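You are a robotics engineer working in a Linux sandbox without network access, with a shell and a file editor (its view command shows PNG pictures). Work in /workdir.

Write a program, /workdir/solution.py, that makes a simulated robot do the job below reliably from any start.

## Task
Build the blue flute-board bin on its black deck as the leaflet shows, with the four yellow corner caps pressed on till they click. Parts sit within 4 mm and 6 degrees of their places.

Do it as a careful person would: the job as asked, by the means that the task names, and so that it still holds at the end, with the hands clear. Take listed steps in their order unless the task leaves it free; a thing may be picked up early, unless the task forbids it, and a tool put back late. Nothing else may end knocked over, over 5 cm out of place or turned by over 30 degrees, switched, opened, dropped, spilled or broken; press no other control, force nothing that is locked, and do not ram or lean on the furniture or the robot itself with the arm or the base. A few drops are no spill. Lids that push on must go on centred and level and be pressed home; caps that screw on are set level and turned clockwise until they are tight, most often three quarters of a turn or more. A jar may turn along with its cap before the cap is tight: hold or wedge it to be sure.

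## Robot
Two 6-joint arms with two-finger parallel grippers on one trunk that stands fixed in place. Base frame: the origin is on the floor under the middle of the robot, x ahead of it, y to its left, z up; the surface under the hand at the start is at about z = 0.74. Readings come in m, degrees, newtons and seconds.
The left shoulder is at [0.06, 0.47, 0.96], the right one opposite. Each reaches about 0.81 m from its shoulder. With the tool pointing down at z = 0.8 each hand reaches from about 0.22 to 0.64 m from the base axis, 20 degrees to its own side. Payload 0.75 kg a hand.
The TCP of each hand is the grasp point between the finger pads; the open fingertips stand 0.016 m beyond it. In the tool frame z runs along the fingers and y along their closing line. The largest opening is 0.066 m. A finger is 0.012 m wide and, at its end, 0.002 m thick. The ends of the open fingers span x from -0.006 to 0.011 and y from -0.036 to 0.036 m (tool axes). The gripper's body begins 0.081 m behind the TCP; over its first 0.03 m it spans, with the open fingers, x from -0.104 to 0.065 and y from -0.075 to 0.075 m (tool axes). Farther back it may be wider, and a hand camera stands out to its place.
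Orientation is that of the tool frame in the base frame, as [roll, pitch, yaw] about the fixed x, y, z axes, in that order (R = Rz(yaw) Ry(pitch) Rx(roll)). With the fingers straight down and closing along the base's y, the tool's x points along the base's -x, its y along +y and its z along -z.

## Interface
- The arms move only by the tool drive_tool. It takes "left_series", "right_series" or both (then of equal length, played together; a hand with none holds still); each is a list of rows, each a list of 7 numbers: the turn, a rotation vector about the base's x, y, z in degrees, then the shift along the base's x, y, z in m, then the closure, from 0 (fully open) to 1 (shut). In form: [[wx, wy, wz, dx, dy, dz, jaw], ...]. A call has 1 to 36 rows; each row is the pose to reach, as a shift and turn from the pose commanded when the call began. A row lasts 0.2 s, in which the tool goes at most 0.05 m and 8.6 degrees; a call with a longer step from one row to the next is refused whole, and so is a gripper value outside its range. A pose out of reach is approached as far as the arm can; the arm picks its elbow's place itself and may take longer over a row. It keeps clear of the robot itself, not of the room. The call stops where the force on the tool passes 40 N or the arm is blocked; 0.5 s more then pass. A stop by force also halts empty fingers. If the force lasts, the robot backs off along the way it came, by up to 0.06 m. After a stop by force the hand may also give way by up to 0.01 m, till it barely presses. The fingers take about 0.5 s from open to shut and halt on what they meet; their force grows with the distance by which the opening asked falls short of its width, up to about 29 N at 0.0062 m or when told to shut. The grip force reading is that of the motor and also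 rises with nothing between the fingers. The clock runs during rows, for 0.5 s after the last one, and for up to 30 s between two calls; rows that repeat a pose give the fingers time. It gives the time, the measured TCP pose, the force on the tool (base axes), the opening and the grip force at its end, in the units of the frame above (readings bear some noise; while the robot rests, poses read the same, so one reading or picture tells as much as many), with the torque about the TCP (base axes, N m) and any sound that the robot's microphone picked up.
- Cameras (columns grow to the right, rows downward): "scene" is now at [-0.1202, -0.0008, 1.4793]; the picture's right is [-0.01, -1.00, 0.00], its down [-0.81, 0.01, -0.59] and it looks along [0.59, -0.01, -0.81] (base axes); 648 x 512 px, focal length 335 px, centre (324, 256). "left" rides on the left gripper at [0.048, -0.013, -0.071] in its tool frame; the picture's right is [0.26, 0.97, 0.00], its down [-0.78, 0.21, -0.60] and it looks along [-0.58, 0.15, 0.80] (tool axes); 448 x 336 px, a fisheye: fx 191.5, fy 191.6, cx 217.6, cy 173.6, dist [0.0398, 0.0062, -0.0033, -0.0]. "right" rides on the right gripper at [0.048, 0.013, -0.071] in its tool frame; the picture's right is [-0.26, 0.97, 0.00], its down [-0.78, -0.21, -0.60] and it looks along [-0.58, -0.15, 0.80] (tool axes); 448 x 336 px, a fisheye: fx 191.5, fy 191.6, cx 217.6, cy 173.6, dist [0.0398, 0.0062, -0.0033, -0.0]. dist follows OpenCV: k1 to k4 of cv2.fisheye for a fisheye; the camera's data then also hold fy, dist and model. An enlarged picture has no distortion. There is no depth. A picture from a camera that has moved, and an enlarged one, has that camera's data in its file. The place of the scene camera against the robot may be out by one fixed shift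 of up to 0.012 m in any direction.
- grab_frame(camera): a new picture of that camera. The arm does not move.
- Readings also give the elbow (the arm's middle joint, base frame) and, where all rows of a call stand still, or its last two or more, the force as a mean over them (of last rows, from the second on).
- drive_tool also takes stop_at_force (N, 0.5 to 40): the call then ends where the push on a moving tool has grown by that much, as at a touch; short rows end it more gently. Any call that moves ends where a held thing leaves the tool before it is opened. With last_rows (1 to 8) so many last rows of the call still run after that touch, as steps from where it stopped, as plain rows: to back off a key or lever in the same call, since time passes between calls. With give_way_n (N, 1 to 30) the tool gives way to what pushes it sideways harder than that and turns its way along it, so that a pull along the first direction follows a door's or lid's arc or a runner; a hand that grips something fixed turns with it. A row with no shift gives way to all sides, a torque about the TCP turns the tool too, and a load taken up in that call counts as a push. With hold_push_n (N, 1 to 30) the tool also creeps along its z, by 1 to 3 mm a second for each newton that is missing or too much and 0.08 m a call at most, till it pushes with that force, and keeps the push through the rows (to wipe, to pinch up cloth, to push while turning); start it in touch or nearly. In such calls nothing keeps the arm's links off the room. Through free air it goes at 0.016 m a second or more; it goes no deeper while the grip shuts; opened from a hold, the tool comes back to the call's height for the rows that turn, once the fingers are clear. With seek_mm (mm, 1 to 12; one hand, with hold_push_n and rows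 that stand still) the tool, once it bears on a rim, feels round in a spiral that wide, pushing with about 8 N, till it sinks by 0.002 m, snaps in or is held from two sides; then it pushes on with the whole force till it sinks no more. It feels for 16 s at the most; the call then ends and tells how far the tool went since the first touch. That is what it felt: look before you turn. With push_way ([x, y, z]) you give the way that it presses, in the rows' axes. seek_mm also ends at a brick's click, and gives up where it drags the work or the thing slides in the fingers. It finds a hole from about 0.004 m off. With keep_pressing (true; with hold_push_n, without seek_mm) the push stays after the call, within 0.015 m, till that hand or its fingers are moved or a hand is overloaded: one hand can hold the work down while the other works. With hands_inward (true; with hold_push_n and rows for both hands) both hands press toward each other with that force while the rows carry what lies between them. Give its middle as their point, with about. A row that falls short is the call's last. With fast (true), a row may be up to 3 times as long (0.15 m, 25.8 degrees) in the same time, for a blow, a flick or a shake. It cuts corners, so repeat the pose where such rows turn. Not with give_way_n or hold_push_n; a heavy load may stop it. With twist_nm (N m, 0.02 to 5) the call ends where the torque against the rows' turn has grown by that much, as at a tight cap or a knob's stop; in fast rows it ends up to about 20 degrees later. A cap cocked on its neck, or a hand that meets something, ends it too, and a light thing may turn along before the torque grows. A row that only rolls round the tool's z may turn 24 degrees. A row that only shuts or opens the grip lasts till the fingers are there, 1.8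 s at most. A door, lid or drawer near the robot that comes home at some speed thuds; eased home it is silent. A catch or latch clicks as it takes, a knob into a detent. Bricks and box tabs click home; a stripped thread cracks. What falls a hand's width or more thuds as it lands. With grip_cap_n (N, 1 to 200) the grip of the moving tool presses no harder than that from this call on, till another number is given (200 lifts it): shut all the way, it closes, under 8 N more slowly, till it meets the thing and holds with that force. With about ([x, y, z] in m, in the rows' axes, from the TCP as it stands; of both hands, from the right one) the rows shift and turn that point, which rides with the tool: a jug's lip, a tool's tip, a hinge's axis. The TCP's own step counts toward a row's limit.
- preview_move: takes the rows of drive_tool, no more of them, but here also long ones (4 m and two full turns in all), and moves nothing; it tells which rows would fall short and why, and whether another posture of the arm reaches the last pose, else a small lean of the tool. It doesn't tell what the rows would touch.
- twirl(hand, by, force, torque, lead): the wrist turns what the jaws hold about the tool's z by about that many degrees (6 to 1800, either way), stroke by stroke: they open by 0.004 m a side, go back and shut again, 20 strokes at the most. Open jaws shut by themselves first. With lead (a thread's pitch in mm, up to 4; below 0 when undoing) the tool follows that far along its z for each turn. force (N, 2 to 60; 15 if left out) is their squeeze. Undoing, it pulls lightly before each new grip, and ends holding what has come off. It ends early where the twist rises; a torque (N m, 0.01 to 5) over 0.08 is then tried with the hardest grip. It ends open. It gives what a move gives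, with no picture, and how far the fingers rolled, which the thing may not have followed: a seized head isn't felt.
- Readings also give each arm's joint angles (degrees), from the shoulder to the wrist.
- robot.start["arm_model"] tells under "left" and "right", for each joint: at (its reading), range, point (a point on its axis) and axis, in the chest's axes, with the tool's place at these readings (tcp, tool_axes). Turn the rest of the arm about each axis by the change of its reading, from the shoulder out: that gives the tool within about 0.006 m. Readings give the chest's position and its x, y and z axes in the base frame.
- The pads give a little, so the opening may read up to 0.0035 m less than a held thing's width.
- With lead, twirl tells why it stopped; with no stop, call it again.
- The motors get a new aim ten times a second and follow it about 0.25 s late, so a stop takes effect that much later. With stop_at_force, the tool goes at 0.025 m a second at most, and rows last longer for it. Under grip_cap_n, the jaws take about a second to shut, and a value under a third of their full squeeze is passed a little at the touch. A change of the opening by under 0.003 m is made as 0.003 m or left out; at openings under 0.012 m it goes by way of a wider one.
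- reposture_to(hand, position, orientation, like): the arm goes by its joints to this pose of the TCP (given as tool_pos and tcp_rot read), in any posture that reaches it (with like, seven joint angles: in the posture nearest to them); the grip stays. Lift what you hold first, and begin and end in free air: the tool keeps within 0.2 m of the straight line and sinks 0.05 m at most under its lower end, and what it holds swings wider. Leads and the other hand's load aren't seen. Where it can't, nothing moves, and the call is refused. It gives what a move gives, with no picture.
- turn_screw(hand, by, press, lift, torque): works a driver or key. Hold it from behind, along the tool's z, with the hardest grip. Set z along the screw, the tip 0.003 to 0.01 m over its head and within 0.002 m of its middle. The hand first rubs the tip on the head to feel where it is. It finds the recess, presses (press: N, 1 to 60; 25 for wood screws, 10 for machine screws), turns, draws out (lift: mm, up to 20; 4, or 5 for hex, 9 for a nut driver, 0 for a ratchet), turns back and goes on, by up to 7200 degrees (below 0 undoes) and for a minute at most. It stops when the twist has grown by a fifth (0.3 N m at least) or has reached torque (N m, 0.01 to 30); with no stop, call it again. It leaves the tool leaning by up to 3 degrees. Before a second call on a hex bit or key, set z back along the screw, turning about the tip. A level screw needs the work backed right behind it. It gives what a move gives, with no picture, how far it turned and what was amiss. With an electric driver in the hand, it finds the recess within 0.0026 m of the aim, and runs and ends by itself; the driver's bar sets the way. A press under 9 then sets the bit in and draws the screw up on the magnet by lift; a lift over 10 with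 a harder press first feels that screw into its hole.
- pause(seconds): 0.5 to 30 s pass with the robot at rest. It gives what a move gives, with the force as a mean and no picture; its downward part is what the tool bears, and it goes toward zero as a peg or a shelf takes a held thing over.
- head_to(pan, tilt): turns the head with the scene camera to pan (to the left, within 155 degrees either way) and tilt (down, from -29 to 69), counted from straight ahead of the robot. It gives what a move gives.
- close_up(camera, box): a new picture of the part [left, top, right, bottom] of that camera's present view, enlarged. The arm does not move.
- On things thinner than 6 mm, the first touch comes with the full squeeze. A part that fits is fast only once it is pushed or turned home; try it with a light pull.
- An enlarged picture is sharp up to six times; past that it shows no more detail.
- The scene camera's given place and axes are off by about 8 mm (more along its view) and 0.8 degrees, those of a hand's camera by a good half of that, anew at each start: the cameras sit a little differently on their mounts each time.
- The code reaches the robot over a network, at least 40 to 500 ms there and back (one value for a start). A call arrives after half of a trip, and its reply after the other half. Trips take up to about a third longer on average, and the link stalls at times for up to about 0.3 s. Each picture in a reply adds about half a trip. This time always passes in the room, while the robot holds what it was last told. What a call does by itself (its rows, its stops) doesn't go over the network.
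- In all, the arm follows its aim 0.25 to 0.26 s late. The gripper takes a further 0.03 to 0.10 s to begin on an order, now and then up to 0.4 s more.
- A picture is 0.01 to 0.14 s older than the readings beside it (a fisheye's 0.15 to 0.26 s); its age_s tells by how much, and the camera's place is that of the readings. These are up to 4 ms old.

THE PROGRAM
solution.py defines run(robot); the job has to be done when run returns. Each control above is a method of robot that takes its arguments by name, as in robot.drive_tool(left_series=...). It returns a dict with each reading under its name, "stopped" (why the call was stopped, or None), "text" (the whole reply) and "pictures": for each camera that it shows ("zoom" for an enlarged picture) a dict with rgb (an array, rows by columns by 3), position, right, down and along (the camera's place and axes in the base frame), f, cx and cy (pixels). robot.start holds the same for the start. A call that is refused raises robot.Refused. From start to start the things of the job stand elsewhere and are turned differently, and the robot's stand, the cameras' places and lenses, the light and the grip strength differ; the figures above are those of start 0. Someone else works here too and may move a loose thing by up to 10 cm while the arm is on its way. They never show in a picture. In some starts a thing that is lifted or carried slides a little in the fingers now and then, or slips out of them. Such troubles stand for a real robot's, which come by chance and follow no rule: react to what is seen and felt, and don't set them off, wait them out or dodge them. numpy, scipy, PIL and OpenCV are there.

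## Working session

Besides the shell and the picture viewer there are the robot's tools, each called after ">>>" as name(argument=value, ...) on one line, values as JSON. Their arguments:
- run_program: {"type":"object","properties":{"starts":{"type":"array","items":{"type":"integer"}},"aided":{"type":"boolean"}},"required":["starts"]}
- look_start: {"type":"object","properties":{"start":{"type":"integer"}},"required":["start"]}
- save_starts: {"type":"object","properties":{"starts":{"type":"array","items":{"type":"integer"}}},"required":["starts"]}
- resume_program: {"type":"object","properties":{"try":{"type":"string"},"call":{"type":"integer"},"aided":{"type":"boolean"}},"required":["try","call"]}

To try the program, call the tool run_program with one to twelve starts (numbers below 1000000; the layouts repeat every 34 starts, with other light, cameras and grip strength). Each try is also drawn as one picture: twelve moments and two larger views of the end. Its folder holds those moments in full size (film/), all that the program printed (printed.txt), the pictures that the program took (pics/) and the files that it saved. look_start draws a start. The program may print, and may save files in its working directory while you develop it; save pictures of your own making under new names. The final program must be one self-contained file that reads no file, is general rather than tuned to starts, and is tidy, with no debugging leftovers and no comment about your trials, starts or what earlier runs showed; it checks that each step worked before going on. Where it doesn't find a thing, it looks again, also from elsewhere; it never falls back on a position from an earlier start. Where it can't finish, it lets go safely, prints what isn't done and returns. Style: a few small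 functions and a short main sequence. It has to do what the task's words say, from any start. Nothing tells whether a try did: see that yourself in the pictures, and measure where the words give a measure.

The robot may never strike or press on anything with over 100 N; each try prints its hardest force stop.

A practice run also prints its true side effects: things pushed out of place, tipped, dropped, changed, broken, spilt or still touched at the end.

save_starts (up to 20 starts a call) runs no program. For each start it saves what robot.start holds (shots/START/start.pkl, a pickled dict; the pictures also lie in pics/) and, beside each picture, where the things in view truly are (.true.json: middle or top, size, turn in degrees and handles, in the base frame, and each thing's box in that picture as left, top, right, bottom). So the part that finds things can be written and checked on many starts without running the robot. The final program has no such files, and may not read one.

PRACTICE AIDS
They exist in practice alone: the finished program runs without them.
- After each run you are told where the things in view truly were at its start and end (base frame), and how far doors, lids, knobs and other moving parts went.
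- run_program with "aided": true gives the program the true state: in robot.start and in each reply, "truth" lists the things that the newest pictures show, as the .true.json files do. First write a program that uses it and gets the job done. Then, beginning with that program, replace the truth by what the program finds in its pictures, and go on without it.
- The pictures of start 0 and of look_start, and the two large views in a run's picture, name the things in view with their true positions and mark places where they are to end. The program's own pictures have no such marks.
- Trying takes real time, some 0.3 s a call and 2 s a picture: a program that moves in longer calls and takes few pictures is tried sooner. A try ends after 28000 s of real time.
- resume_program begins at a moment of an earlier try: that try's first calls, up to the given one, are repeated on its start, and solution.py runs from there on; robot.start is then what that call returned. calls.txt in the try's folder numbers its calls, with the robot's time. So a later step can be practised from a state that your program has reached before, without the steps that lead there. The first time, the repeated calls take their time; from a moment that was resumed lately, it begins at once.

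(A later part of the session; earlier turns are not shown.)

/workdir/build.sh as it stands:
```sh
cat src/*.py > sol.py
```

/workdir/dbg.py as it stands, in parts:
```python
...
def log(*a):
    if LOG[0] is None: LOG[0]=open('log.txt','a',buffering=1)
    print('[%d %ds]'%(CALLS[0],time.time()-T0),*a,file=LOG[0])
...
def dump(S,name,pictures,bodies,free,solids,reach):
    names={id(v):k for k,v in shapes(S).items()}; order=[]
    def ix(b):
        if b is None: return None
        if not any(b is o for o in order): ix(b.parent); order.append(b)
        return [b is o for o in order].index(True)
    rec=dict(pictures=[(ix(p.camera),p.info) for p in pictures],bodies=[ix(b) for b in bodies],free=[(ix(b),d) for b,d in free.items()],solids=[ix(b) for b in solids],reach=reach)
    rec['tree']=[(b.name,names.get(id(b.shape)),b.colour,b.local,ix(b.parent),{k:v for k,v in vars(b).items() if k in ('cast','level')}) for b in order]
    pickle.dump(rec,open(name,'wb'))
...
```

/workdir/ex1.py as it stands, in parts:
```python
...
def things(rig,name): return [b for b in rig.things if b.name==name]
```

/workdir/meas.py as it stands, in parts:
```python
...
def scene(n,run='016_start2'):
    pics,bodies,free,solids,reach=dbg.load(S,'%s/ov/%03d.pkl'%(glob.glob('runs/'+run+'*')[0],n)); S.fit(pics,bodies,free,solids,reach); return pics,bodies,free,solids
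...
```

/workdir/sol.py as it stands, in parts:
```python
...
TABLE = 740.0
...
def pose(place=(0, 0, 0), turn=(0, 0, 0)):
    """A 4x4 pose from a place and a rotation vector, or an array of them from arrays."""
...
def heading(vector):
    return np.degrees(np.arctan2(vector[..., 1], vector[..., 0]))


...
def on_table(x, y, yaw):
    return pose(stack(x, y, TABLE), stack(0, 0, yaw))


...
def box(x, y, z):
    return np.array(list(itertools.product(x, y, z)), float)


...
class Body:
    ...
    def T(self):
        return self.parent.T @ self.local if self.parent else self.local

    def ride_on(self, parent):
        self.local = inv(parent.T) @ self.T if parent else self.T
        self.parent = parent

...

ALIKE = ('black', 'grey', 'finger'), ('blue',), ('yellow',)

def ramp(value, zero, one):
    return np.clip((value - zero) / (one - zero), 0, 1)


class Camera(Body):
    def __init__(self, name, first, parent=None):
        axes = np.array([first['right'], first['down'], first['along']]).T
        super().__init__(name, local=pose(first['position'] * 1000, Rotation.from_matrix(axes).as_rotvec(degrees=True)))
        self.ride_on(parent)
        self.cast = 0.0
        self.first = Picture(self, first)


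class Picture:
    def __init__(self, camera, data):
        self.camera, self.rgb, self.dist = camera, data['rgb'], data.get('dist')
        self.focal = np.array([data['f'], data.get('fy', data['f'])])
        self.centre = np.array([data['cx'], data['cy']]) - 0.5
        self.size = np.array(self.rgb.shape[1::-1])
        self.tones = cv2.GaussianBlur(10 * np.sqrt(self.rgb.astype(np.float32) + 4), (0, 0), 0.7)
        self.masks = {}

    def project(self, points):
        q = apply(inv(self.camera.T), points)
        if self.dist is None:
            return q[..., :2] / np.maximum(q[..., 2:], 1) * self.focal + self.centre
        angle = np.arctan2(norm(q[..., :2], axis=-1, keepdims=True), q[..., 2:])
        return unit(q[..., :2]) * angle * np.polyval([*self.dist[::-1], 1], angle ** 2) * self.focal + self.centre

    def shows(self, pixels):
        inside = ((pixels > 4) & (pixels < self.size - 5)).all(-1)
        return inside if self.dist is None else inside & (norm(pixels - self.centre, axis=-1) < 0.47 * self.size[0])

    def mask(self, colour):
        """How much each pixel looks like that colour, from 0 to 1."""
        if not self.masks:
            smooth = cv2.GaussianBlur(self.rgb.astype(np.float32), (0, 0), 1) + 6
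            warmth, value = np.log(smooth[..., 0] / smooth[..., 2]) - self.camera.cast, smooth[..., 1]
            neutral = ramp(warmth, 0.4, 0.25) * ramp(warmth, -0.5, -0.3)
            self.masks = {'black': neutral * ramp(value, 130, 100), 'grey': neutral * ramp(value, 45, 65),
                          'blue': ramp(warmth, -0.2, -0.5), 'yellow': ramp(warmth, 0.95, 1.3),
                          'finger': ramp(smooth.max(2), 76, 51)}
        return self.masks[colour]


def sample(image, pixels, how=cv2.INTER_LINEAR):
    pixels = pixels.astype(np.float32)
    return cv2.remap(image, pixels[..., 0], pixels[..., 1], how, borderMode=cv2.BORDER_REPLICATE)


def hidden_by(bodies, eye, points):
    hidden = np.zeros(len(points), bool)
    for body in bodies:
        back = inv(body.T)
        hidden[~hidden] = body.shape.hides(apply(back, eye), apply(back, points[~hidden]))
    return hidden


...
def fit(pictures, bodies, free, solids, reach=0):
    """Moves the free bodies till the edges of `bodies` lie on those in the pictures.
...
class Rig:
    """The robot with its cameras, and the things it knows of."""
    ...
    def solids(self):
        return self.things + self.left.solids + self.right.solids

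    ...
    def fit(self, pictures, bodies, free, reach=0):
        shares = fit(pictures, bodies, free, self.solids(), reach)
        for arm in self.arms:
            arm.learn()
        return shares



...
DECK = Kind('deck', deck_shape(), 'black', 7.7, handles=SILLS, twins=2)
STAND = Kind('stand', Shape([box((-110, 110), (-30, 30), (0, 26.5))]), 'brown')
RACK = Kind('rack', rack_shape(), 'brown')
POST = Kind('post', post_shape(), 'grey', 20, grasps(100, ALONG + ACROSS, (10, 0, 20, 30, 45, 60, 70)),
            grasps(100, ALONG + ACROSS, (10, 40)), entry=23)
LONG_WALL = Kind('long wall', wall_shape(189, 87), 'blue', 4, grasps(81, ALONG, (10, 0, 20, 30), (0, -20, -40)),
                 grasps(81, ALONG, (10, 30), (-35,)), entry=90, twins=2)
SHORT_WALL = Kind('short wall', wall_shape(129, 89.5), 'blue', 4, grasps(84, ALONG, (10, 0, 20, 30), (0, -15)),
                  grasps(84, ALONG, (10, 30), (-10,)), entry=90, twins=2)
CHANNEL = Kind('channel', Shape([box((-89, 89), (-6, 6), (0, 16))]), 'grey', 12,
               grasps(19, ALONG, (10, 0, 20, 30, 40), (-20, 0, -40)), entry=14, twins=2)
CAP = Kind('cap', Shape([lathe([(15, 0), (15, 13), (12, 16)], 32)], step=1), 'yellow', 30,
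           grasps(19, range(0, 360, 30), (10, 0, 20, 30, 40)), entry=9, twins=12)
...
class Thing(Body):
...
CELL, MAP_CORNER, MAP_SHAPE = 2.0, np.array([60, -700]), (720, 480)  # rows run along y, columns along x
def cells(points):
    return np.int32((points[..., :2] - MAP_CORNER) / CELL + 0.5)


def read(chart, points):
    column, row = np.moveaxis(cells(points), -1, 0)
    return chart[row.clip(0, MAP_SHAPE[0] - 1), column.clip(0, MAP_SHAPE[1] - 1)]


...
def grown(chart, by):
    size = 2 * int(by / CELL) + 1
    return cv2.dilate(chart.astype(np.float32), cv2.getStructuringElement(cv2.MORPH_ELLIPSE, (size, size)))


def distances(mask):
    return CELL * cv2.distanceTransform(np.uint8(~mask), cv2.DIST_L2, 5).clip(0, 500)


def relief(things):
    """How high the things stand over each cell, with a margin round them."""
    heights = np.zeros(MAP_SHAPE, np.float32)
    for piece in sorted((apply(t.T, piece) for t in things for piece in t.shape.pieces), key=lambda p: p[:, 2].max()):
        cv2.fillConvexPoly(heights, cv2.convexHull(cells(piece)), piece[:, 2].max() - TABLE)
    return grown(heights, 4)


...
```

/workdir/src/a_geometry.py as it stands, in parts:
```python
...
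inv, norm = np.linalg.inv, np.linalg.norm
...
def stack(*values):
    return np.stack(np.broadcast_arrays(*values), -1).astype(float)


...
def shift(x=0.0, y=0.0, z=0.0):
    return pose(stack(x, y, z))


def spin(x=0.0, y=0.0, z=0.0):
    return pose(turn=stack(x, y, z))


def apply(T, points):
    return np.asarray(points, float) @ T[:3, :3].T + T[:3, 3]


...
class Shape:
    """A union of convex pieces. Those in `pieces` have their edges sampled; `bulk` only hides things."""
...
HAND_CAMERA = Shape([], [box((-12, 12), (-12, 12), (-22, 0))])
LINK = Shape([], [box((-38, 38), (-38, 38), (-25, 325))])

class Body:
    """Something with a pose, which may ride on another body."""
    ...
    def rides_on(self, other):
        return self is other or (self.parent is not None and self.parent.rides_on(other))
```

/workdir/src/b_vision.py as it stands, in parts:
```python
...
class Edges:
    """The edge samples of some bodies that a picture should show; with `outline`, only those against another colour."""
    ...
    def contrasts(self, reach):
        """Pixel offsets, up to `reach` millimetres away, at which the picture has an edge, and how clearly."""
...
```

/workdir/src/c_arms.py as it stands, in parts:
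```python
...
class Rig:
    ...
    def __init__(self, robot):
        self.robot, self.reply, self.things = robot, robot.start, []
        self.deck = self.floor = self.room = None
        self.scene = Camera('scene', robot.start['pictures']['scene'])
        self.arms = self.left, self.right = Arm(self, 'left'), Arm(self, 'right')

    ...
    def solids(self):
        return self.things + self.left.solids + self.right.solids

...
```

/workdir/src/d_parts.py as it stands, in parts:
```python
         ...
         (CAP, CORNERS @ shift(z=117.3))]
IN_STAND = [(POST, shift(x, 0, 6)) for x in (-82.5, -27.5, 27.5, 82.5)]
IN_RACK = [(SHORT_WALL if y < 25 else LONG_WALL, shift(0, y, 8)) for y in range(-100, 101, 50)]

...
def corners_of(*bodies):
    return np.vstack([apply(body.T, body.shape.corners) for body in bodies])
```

```bash
cd /workdir && python - <<'E'
p='src/b_vision.py'; s=open(p).read()
a=s.index("class Camera(Body):"); b=s.index("class Picture:")
s=s[:a]+'''def colour_masks(rgb):
    """How much each pixel of a picture, balanced on the table's colour, looks like each colour, from 0 to 1."""
    red, green, blue = cv2.split(cv2.GaussianBlur(rgb.astype(np.float32), (0, 0), 1) + 6)
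    warmth, redness = np.log(red / blue), np.log(red / green)
    neutral, wood = ramp(warmth, 0.4, 0.25) * ramp(warmth, -0.5, -0.3), ramp(warmth, 0.3, 0.42) * ramp(warmth, 1.1, 0.9)
    return {'black': neutral * ramp(green, 130, 100), 'grey': neutral * ramp(green, 45, 65),
            'blue': ramp(warmth, -0.2, -0.5), 'yellow': ramp(warmth, 0.95, 1.3), 'finger': ramp(cv2.max(red, blue), 76, 51),
            'brown': wood * ramp(redness, 0.24, 0.32), 'table': wood * ramp(redness, 0.32, 0.24) * ramp(green, 60, 80)}


class Camera(Body):
    def __init__(self, name, first, parent=None):
        axes = np.array([first['right'], first['down'], first['along']]).T
        super().__init__(name, local=pose(first['position'] * 1000, Rotation.from_matrix(axes).as_rotvec(degrees=True)))
        self.ride_on(parent)
        self.first = Picture(self, first)
        pixels = self.first.project(box(range(300, 640, 10), range(-500, 500, 10), (TABLE,)))
        colours = sample(self.first.rgb, pixels[None, self.first.shows(pixels)])[0].astype(float) + 6
        warm = colours[colours[:, 0] > 1.25 * colours[:, 2]]
        self.gains = TABLE_COLOUR / np.median(warm if len(warm) > 50 else [TABLE_COLOUR], axis=0)


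'''+s[b:]
a=s.index("    def mask(self, colour):"); b=s.index("def sample(")
s=s[:a]+'''    def mask(self, colour):
        self.masks = self.masks or colour_masks(self.rgb * self.camera.gains)
        return self.masks[colour]


'''+s[b:]
s=s.replace("ALIKE = ('black', 'grey', 'finger'), ('blue',), ('yellow',)","ALIKE = ('black', 'grey', 'finger'), ('blue',), ('yellow',), ('brown',)\nTABLE_COLOUR = np.array([180.0, 148.0, 104.0])")
open(p,'w').write(s)
E
sed -i "s/if k in ('cast','level')/if k in ('gains',)/" dbg.py
sh build.sh; cat > off.py <<'E'
"""offline helpers"""
import pickle,json,numpy as np,cv2,time,sol as S
from sol import *
np.set_printoptions(linewidth=200,suppress=True,precision=2)
KINDS={'bin deck':DECK,'grooved':POST,'long bin':LONG_WALL,'short bin':SHORT_WALL,'edge chan':CHANNEL,'corner cap':CAP}
def things_of(truth):
    out=[]
    for t in truth:
        for k,kind in KINDS.items():
            if t['name'].startswith(k): out.append(Thing(kind,pose((t['centre'][0]*1000,t['centre'][1]*1000,t['foot_top_z'][0]*1000),(0,0,t['yaw']))))
    return out
def from_truth(rig,truth):
    rig.things=things_of(truth); of=lambda *k:[t for t in rig.things if t.kind in k]
    rig.deck=of(DECK)[0]; posts=sorted(of(POST),key=lambda t:-t.T[1,3]); walls=sorted(of(SHORT_WALL,LONG_WALL),key=lambda t:t.T[0,3])
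    for kind,ps,turn in ((STAND,posts,0),(RACK,walls,-90)):
        P=np.array([p.T[:3,3] for p in ps]); h=Thing(kind,on_table(*P.mean(0)[:2],heading(P[-1]-P[0])+turn)); rig.things.append(h)
        for p in ps: p.ride_on(h)
def load(s):
    class R: start=pickle.load(open(f'shots/{s}/start.pkl','rb'))
    rig=Rig(R); return rig,json.load(open(f'shots/{s}/pics/000_scene.true.json'))['things']
E
python - <<'E'
from off import *
stats={}
for s in range(20):
    rig,tr=load(s); from_truth(rig,tr); p=rig.scene.first
    fit([p],[t for t in rig.things if t.colour!='brown'],{rig.scene:(10,10,10,1,1,1)},rig.solids(),20)
    if s%3==0: print(s,rig.scene.gains,rig.left.camera.gains,rig.right.camera.gains,rig.scene.T[:3,3])
    im=cv2.GaussianBlur((p.rgb*rig.scene.gains).astype(np.float32),(0,0),1)+6
    eye=rig.scene.T[:3,3]; G=box(range(230,760,4),range(-560,600,4),(TABLE,)); px=p.project(G)
    rest=~hidden_by(rig.left.solids+rig.right.solids,eye,G)
    hid={t:hidden_by([t],eye,G) for t in rig.things}; n=sum(hid.values())
    for name,m in [(t.name,h&(n==1)&rest) for t,h in hid.items()]+[('table',(n==0)&rest&(G[:,0]>340)&(G[:,0]<660)&(abs(G[:,1])<500))]:
        m=cv2.erode(m.reshape(133,-1).astype(np.uint8),np.ones((3,3))).ravel()>0
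        if m.any(): stats.setdefault(name,[]).append(sample(im,px[None,m])[0])
for k,v in stats.items():
    c=np.vstack(v); q=lambda x:np.percentile(x,[2,15,50,85,98]); print('%-10s'%k,'warm',q(np.log(c[:,0]/c[:,2])),'red',q(np.log(c[:,0]/c[:,1])),'g',q(c[:,1]).round())
E
```

```text
0 [1.11 1.14 1.18] [1.27 1.21 1.21] [1.08 1.06 1.05] [-120.59   -3.47 1480.47]
3 [1.19 1.2  1.2 ] [1.22 1.19 1.16] [1.22 1.18 1.13] [-122.93   16.13 1475.29]
6 [1.19 1.17 1.18] [1.07 1.03 1.02] [1.18 1.2  1.18] [-129.54   22.93 1465.18]
9 [1.18 1.23 1.27] [1.26 1.3  1.33] [1.22 1.26 1.28] [-100.95   -6.44 1492.97]
12 [1.15 1.13 1.13] [1.26 1.28 1.33] [0.95 0.94 0.95] [-124.28   15.3  1477.16]
15 [1.43 1.4  1.33] [1.24 1.18 1.09] [1.12 1.28 1.32] [-112.89   24.99 1502.97]
18 [1.08 1.12 1.17] [1.05 1.16 1.22] [0.89 0.88 0.85] [-114.08   -5.25 1457.53]
deck       warm [0.05 0.08 0.1  0.16 0.34] red [0.01 0.03 0.04 0.07 0.14] g [26. 42. 62. 74. 81.]
post       warm [0.08 0.12 0.18 0.22 0.28] red [0.03 0.05 0.07 0.09 0.11] g [ 93. 116. 132. 153. 174.]
long wall  warm [-1.12 -1.03 -0.87 -0.54 -0.06] red [-0.58 -0.51 -0.39 -0.19  0.02] g [41. 47. 53. 64. 85.]
channel    warm [0.12 0.15 0.23 0.4  0.53] red [0.04 0.06 0.09 0.15 0.2 ] g [ 90. 104. 141. 176. 199.]
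short wall warm [-0.87 -0.74 -0.55 -0.25  0.14] red [-0.4  -0.31 -0.2  -0.05  0.09] g [ 47.  53.  67.  80. 107.]
cap        warm [1.21 1.35 1.5  1.65 1.8 ] red [0.24 0.27 0.28 0.31 0.35] g [ 94. 128. 177. 196. 211.]
stand      warm [0.52 0.6  0.7  0.92 1.05] red [0.25 0.29 0.33 0.39 0.44] g [38. 45. 58. 71. 84.]
rack       warm [0.5  0.59 0.67 0.76 0.87] red [0.26 0.29 0.33 0.37 0.42] g [31. 39. 49. 59. 66.]
table      warm [0.47 0.54 0.55 0.57 0.6 ] red [0.17 0.19 0.2  0.21 0.22] g [108. 130. 150. 162. 175.]
```

```bash
cd /workdir && python - <<'E'
from off import *
import dbg
ims=[]
for s in (5,6):
    rig,tr=load(s); from_truth(rig,tr); good=[t for t in rig.things if t.colour!='brown']
    rig.fit([rig.scene.first],good,{rig.scene:(10,10,10,1,1,1)},20)
    row=[]
    for a in rig.arms:
        rig.fit([a.camera.first],a.fingers,{a.camera:(4,4,8,.5,.5,.5)},12); 
        for _ in range(2): rig.fit([a.camera.first],good,{a.hand:(10,10,10,4,4,4)},40)
    eye=rig.scene.T[:3,3]
    for cam in (rig.scene,rig.left.camera,rig.right.camera):
        p=cam.first; k=1 if cam is rig.scene else 1.5; im=cv2.resize((255*(p.rgb/255)**.6).astype(np.uint8),None,fx=k,fy=k)
        for (x,z),c in (((200,760),(255,0,0)),((182,800),(0,255,0)),((160,850),(0,128,255)),((142,890),(255,255,0))):
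            for u in p.project(box((x,),range(-700,700,25),(z,))): cv2.circle(im,tuple(np.int32(u*k)),1,c,-1)
        row.append(im)
    ims.append(dbg.row(row))
cv2.imwrite('v/m.png',np.vstack(ims)[...,::-1])
E
```

```text
(no output)
```

View /workdir/v/m.png

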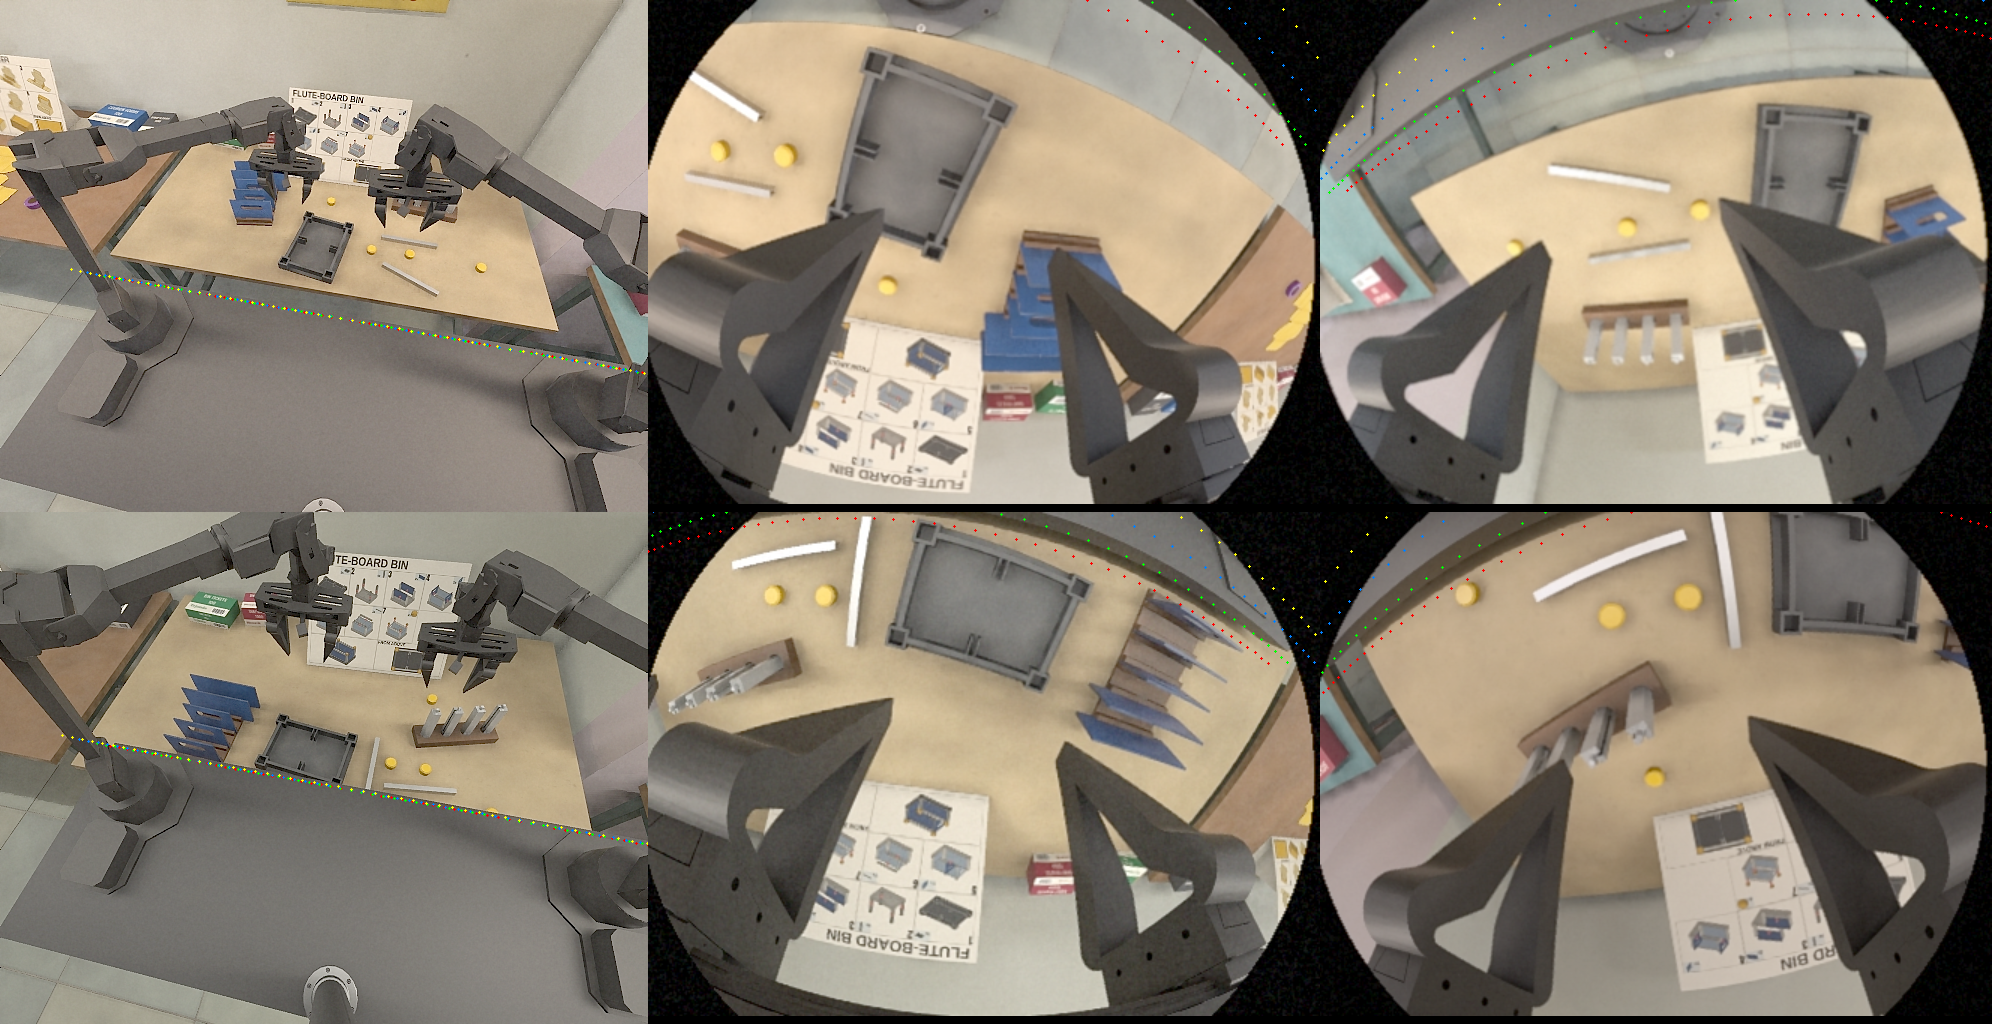

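```bash
cd /workdir && python - <<'E'
p='src/b_vision.py'; s=open(p).read()
s=s.replace("""    return {'black': neutral""","""    dark_wood = ramp(redness, 0.21, 0.27) * ramp(green, 110, 90)
    return {'black': neutral""")
s=s.replace("""'brown': wood * ramp(redness, 0.24, 0.32), 'table': wood * ramp(redness, 0.32, 0.24) * ramp(green, 60, 80)}""",
"""'brown': wood * dark_wood, 'table': wood * (1 - dark_wood) * ramp(green, 55, 75) * ramp(redness, 0.34, 0.28)}""")
s=s.replace("ramp(warmth, 0.3, 0.42) * ramp(warmth, 1.1, 0.9)","ramp(warmth, 0.35, 0.47) * ramp(warmth, 1.15, 0.95)")
open(p,'w').write(s)
p='src/a_geometry.py'; s=open(p).read()
s=s.replace("LINK = Shape(","PLATFORM = Shape([], [box((-300, 160), (-620, 620), (810, 850))])\nLINK = Shape(")
open(p,'w').write(s)
p='src/c_arms.py'; s=open(p).read()
s=s.replace("""        self.deck = self.floor = self.room = None
""","""        self.deck = self.floor = self.room = None
        self.platform = Body('platform', PLATFORM, 'black')
""")
s=s.replace("return self.things + self.left.solids + self.right.solids","return [*self.things, *self.left.solids, *self.right.solids, self.platform]")
open(p,'w').write(s)
p='src/d_parts.py'; s=open(p).read()
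s=s.replace("IN_STAND = [(POST, shift(x, 0, 6)) for x in (-82.5, -27.5, 27.5, 82.5)]\nIN_RACK = [(SHORT_WALL if y < 25 else LONG_WALL, shift(0, y, 8)) for y in range(-100, 101, 50)]",
"LOADS = {STAND: [(POST, shift(x, 0, 6)) for x in (-82.5, -27.5, 27.5, 82.5)],\n         RACK: [(SHORT_WALL if y < 25 else LONG_WALL, shift(0, y, 8)) for y in range(-100, 101, 50)]}\nCOUNTS = {RACK: 1, DECK: 1, STAND: 1, CAP: 4, CHANNEL: 2}")
open(p,'w').write(s)
E
cat > src/f_survey.py <<'E'


# ---------------------------------------------------------------- finding things

COLOURS = 'table', 'black', 'grey', 'blue', 'yellow', 'brown'
MAP_POINTS = stack(*np.meshgrid(*(a + CELL * np.arange(n) for a, n in zip(MAP_CORNER, MAP_SHAPE[::-1]))), TABLE)
SCENE_DOUBT, LYING_DOUBT, SEATED_DOUBT = (8, 8, 12, 0.8, 0.8, 0.8), (4, 4, 0.5, 0.2, 0.2, 2), (0.3, 0.3, 1, 0.5, 0.5, 0.5)
STORED_DOUBT = (2, 1, 0.5, 1, 1, 2)


class TopView:
    """The colours in some pictures of one camera, laid out on the map of the table."""

    def __init__(self, pictures):
        self.eye = pictures[0].camera.T[:3, 3]
        rgb, self.unseen = np.zeros((*MAP_SHAPE, 3)), np.ones(MAP_SHAPE, bool)
        for picture in pictures:
            pixels = picture.project(MAP_POINTS)
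            shown = picture.shows(pixels)
            rgb[shown], self.unseen[shown] = sample(picture.rgb, pixels)[shown] * picture.camera.gains, False
        self.masks = colour_masks(rgb)

    def paint(self, bodies):
        """Where the bodies appear, each with the number of its colour."""
        labels = np.zeros(MAP_SHAPE, np.uint8)
        for body in sorted(bodies, key=lambda b: (b.parent is not None, -norm(b.T[:3, 3] - self.eye))):
            T, number = body.T, COLOURS.index(body.colour) if body.colour in COLOURS else 1
            for piece in body.shape.pieces:
                rays = apply(T, piece) - self.eye
                spots = self.eye + rays * (TABLE - self.eye[2]) / np.minimum(rays[:, 2:], -10)
                cv2.fillConvexPoly(labels, cv2.convexHull(cells(spots)), number)
        return labels

    def match(self, evidence, group, T, reach):
        """How well the group's colours, ringed by the table's, match at best within reach of T, and where."""
        group[0].local = T
        labels = self.paint(group)
        outline = cv2.dilate(labels, np.ones((9, 9)))
        x, y, width, height = cv2.boundingRect(outline)
        labels, outline = (a[y:y + height, x:x + width] for a in (labels, outline))
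        steps, scores = int(reach / CELL), 0
        for number in np.unique(labels[outline > 0]):
            peers = (outline > 0) & ((labels > 0) == (number > 0))
            window = cv2.getRectSubPix(evidence[number], (width + 2 * steps, height + 2 * steps),
                                       (x + (width - 1) / 2, y + (height - 1) / 2))
            scores += cv2.matchTemplate(window, np.float32(peers & (labels == number)), cv2.TM_CCORR) / peers.sum() / 2
        _, score, _, where = cv2.minMaxLoc(scores + np.zeros((1, 1), np.float32))
        return score, shift(*(np.array(where) - steps) * CELL * 0.95) @ T

    def locate(self, group, others):
        """Puts a group, whose first member carries the rest, where it matches best; returns how well."""
        unknown = self.unseen | (grown(self.paint(others), 2) > 0)
        evidence = [np.float32(np.where(unknown, 0.5, self.masks[colour])) for colour in COLOURS]
        group[0].local = on_table(0, 0, 0)
        reach = min(330, 10000 / (corners_of(*group)[:, 2].max() - TABLE))
        lure = distances(evidence[COLOURS.index(group[0].colour)] > 0.8)
        places = box(np.arange(150 + reach, 740 + reach, 2 * reach), np.arange(reach - 620, 620 + reach, 2 * reach), (0,))
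        yaws = np.arange(0, 360 / len(group[0].kind.twins), 8 if group[0].kind is not CAP else 360)
        found = [self.match(evidence, group, on_table(x, y, yaw), reach)
                 for x, y, _ in places[read(lure, places) < 1.5 * reach] for yaw in yaws]
        for step in (3, 1) if found else ():
            best = sorted(found, key=lambda match: -match[0])[:step]
            found = [self.match(evidence, group, T @ spin(z=k * step), 10 * step) for _, T in best for k in range(-2, 3)]
        score, group[0].local = max(found, key=lambda match: match[0], default=(0, None))
        return score


def doubts(rig, things):
    return {t: SEATED_DOUBT if t.parent is rig.deck else STORED_DOUBT if t.parent else LYING_DOUBT for t in things}


def find_missing(rig, view):
    """Adds what the view shows of the things that are not known yet."""
    for kind, count in COUNTS.items():
        for _ in range(count - sum(thing.kind is kind for thing in rig.things)):
            first = Thing(kind)
            group = [first, *(Thing(part, place, first) for part, place in LOADS.get(kind, ()))]
            if view.locate(group, rig.solids()) < (0.6 if kind is CAP else 0.66):
                break
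            rig.things += group
            rig.deck = first if kind is DECK else rig.deck


def chart_room(rig, view):
    """Maps the free top of the table; whatever hides it at the back is taken to rise steeply from there."""
    top = np.uint8((view.masks['table'] > 0.3) | (grown(view.paint(rig.things), 8) > 0))
    top = cv2.morphologyEx(cv2.morphologyEx(top, cv2.MORPH_CLOSE, np.ones((7, 7))), cv2.MORPH_OPEN, np.ones((21, 21)))
    labels = cv2.connectedComponents(top)[1]
    rig.floor = labels == read(labels, rig.deck.T[:3, 3])
    rig.room = np.maximum(3 * distances(rig.floor | (MAP_POINTS[..., 0] < 600)), relief([rig.platform]))


def orient_posts(rig):
    """Tries each post in the stand all four ways round and keeps the one whose grooves match."""
    posts = [thing for thing in rig.things if thing.kind is POST and not thing.rides_on(rig.deck)]
    picture = rig.picture(rig.scene, corners_of(*posts), 4)
    rig.fit([picture], posts, doubts(rig, posts))
    for post in posts:
        turns, scores = post.local @ spin(z=[0, 90, 180, 270]), []
        for post.local in turns:
            found, strength = Edges(picture, [post], rig.solids()).contrasts(0)
            scores.append(((strength * (abs(found) < 1.2)).max(1) - 0.3).sum())
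        post.local = turns[np.argmax(scores)]


def scene_pictures(rig):
    return [rig.picture(rig.scene, box((200, 800), (y - 210, y + 210), (TABLE,)), 0) for y in (-400, 0, 400)]
E
sh build.sh; cat > t2.py <<'E'
from off import *
import sys
def compare(rig,tr):
    out=[]
    for t in things_of(tr):
        c=[b for b in rig.things if b.kind is t.kind]
        if not c: out.append(t.name+' MISSING'); continue
        b=min(c,key=lambda b:norm(b.T[:2,3]-t.T[:2,3])); d=norm(b.T[:2,3]-t.T[:2,3]); per={POST:90,CAP:1}.get(t.kind,180); a=(heading(b.T[:3,0])-heading(t.T[:3,0])+per/2)%per-per/2
        if d>22 or abs(a)>4: out.append('%s %s d%.0f a%.0f'%(t.name,t.T[:2,3],d,a))
    return out
if __name__=='__main__':
  for s in map(int,sys.argv[1:]):
    rig,tr=load(s); t=time.time(); v=TopView([rig.scene.first]); sc=[]
    l0=TopView.locate
    def loc(self,g,o): r=l0(self,g,o); sc.append('%s %.2f'%(g[0].name[:2],r)); return r
    TopView.locate=loc; find_missing(rig,v); TopView.locate=l0
    print(s,'%.0fs'%(time.time()-t),' '.join(sc),compare(rig,tr))
E
python t2.py 0 1 2 3 4 5 6 7 8 9 > v/o1.txt & python t2.py 10 11 12 13 14 15 16 17 18 19; wait; cat v/o1.txt
```

```text
10 14s ra 0.66 de 0.83 st 0.85 ca 0.85 ca 0.86 ca 0.86 ca 0.78 ch 0.84 ch 0.78 ['long wall MISSING', 'long wall MISSING', 'short wall MISSING', 'short wall MISSING', 'short wall MISSING']
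11 8s ra 0.76 de 0.89 st 0.62 ca 0.87 ca 0.85 ca 0.85 ca 0.73 ch 0.80 ch 0.79 ['post MISSING', 'post MISSING', 'post MISSING', 'post MISSING', 'channel [ 271. -225.] d31 a1', 'channel [ 307. -392.] d35 a2', 'cap [ 361. -197.] d24 a0', 'cap [ 586. -404.] d33 a0']
12 14s ra 0.77 de 0.86 st 0.72 ca 0.86 ca 0.86 ca 0.84 ca 0.83 ch 0.86 ch 0.78 []
13 8s ra 0.73 de 0.83 st 0.67 ca 0.86 ca 0.85 ca 0.84 ca 0.00 ch 0.83 ch 0.77 ['cap [ 660. -235.] d273 a0']
14 10s ra 0.68 de 0.89 st 0.61 ca 0.90 ca 0.88 ca 0.85 ca 0.87 ch 0.82 ch 0.82 ['post MISSING', 'post MISSING', 'post MISSING', 'post MISSING']
15 13s ra 0.76 de 0.89 st 0.60 ca 0.85 ca 0.83 ca 0.86 ca 0.72 ch 0.75 ch 0.73 ['post MISSING', 'post MISSING', 'post MISSING', 'post MISSING', 'cap [ 569. -229.] d175 a-0']
16 9s ra 0.82 de 0.86 st 0.64 ca 0.85 ca 0.80 ca 0.72 ca 0.71 ch 0.82 ch 0.81 ['post MISSING', 'post MISSING', 'post MISSING', 'post MISSING', 'cap [653. 163.] d245 a0', 'cap [ 613. -190.] d218 a0']
17 9s ra 0.76 de 0.90 st 0.77 ca 0.85 ca 0.88 ca 0.85 ca 0.71 ch 0.86 ch 0.71 ['channel [605. -88.] d291 a-79', 'cap [ 233. -116.] d200 a0']
18 13s ra 0.68 de 0.82 st 0.69 ca 0.86 ca 0.87 ca 0.87 ca 0.71 ch 0.81 ch 0.78 ['post [557. -78.] d25 a-2', 'post [ 558. -133.] d25 a-2', 'post [ 560. -188.] d23 a-2', 'channel [ 351. -250.] d26 a-1', 'channel [ 435. -330.] d32 a-0', 'cap [ 658. -166.] d165 a0', 'cap [ 540. -343.] d32 a0']
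19 12s ra 0.71 de 0.88 st 0.75 ca 0.86 ca 0.83 ca 0.00 ch 0.85 ch 0.79 ['channel [ 482. -249.] d25 a-3', 'cap [ 408. -102.] d23 a0', 'cap [639. 170.] d309 a0', 'cap [ 483. -112.] d24 a0', 'cap [ 710. -358.] d358 a0']
0 8s ra 0.78 de 0.93 st 0.64 ca 0.88 ca 0.87 ca 0.85 ca 0.71 ch 0.90 ch 0.74 ['post MISSING', 'post MISSING', 'post MISSING', 'post MISSING', 'cap [230. -82.] d97 a-0']
1 11s ra 0.81 de 0.93 st 0.87 ca 0.89 ca 0.84 ca 0.86 ca 0.00 ch 0.83 ch 0.78 ['cap [ 209. -139.] d101 a0']
2 11s ra 0.79 de 0.91 st 0.87 ca 0.87 ca 0.90 ca 0.91 ca 0.71 ch 0.84 ch 0.70 ['channel [ 621. -188.] d402 a8', 'cap [225. -71.] d96 a0']
3 10s ra 0.76 de 0.91 st 0.84 ca 0.88 ca 0.85 ca 0.87 ca 0.85 ch 0.85 ch 0.73 ['post [ 590. -194.] d23 a1', 'post [ 591. -249.] d24 a1', 'post [ 593. -304.] d24 a1', 'post [ 594. -359.] d24 a1', 'channel [ 491. -316.] d27 a1', 'channel [ 555. -488.] d33 a1']
4 8s ra 0.81 de 0.89 st 0.75 ca 0.85 ca 0.85 ca 0.82 ca 0.80 ch 0.88 ch 0.88 ['post [ 532. -218.] d46 a0']
5 12s ra 0.67 de 0.90 st 0.63 ca 0.86 ca 0.85 ca 0.82 ca 0.81 ch 0.76 ch 0.72 ['post MISSING', 'post MISSING', 'post MISSING', 'post MISSING', 'long wall [653. 391.] d93 a15', 'channel [ 510. -147.] d127 a-22', 'long wall [702. 399.] d142 a15', 'short wall [504. 369.] d111 a15', 'short wall [554. 376.] d64 a15', 'short wall [603. 384.] d29 a15']
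6 9s ra 0.70 de 0.85 st 0.86 ca 0.89 ca 0.89 ca 0.89 ca 0.72 ch 0.84 ch 0.83 ['cap [ 212. -315.] d177 a0']
7 8s ra 0.84 de 0.85 st 0.82 ca 0.87 ca 0.88 ca 0.82 ca 0.72 ch 0.83 ch 0.81 ['cap [ 637. -338.] d188 a0']
8 7s ra 0.77 de 0.94 st 0.86 ca 0.88 ca 0.84 ca 0.00 ch 0.85 ch 0.84 ['cap [ 725. -267.] d372 a0', 'cap [ 633. -127.] d207 a0']
9 11s ra 0.75 de 0.81 st 0.87 ca 0.86 ca 0.87 ca 0.81 ca 0.85 ch 0.83 ch 0.78 []
```

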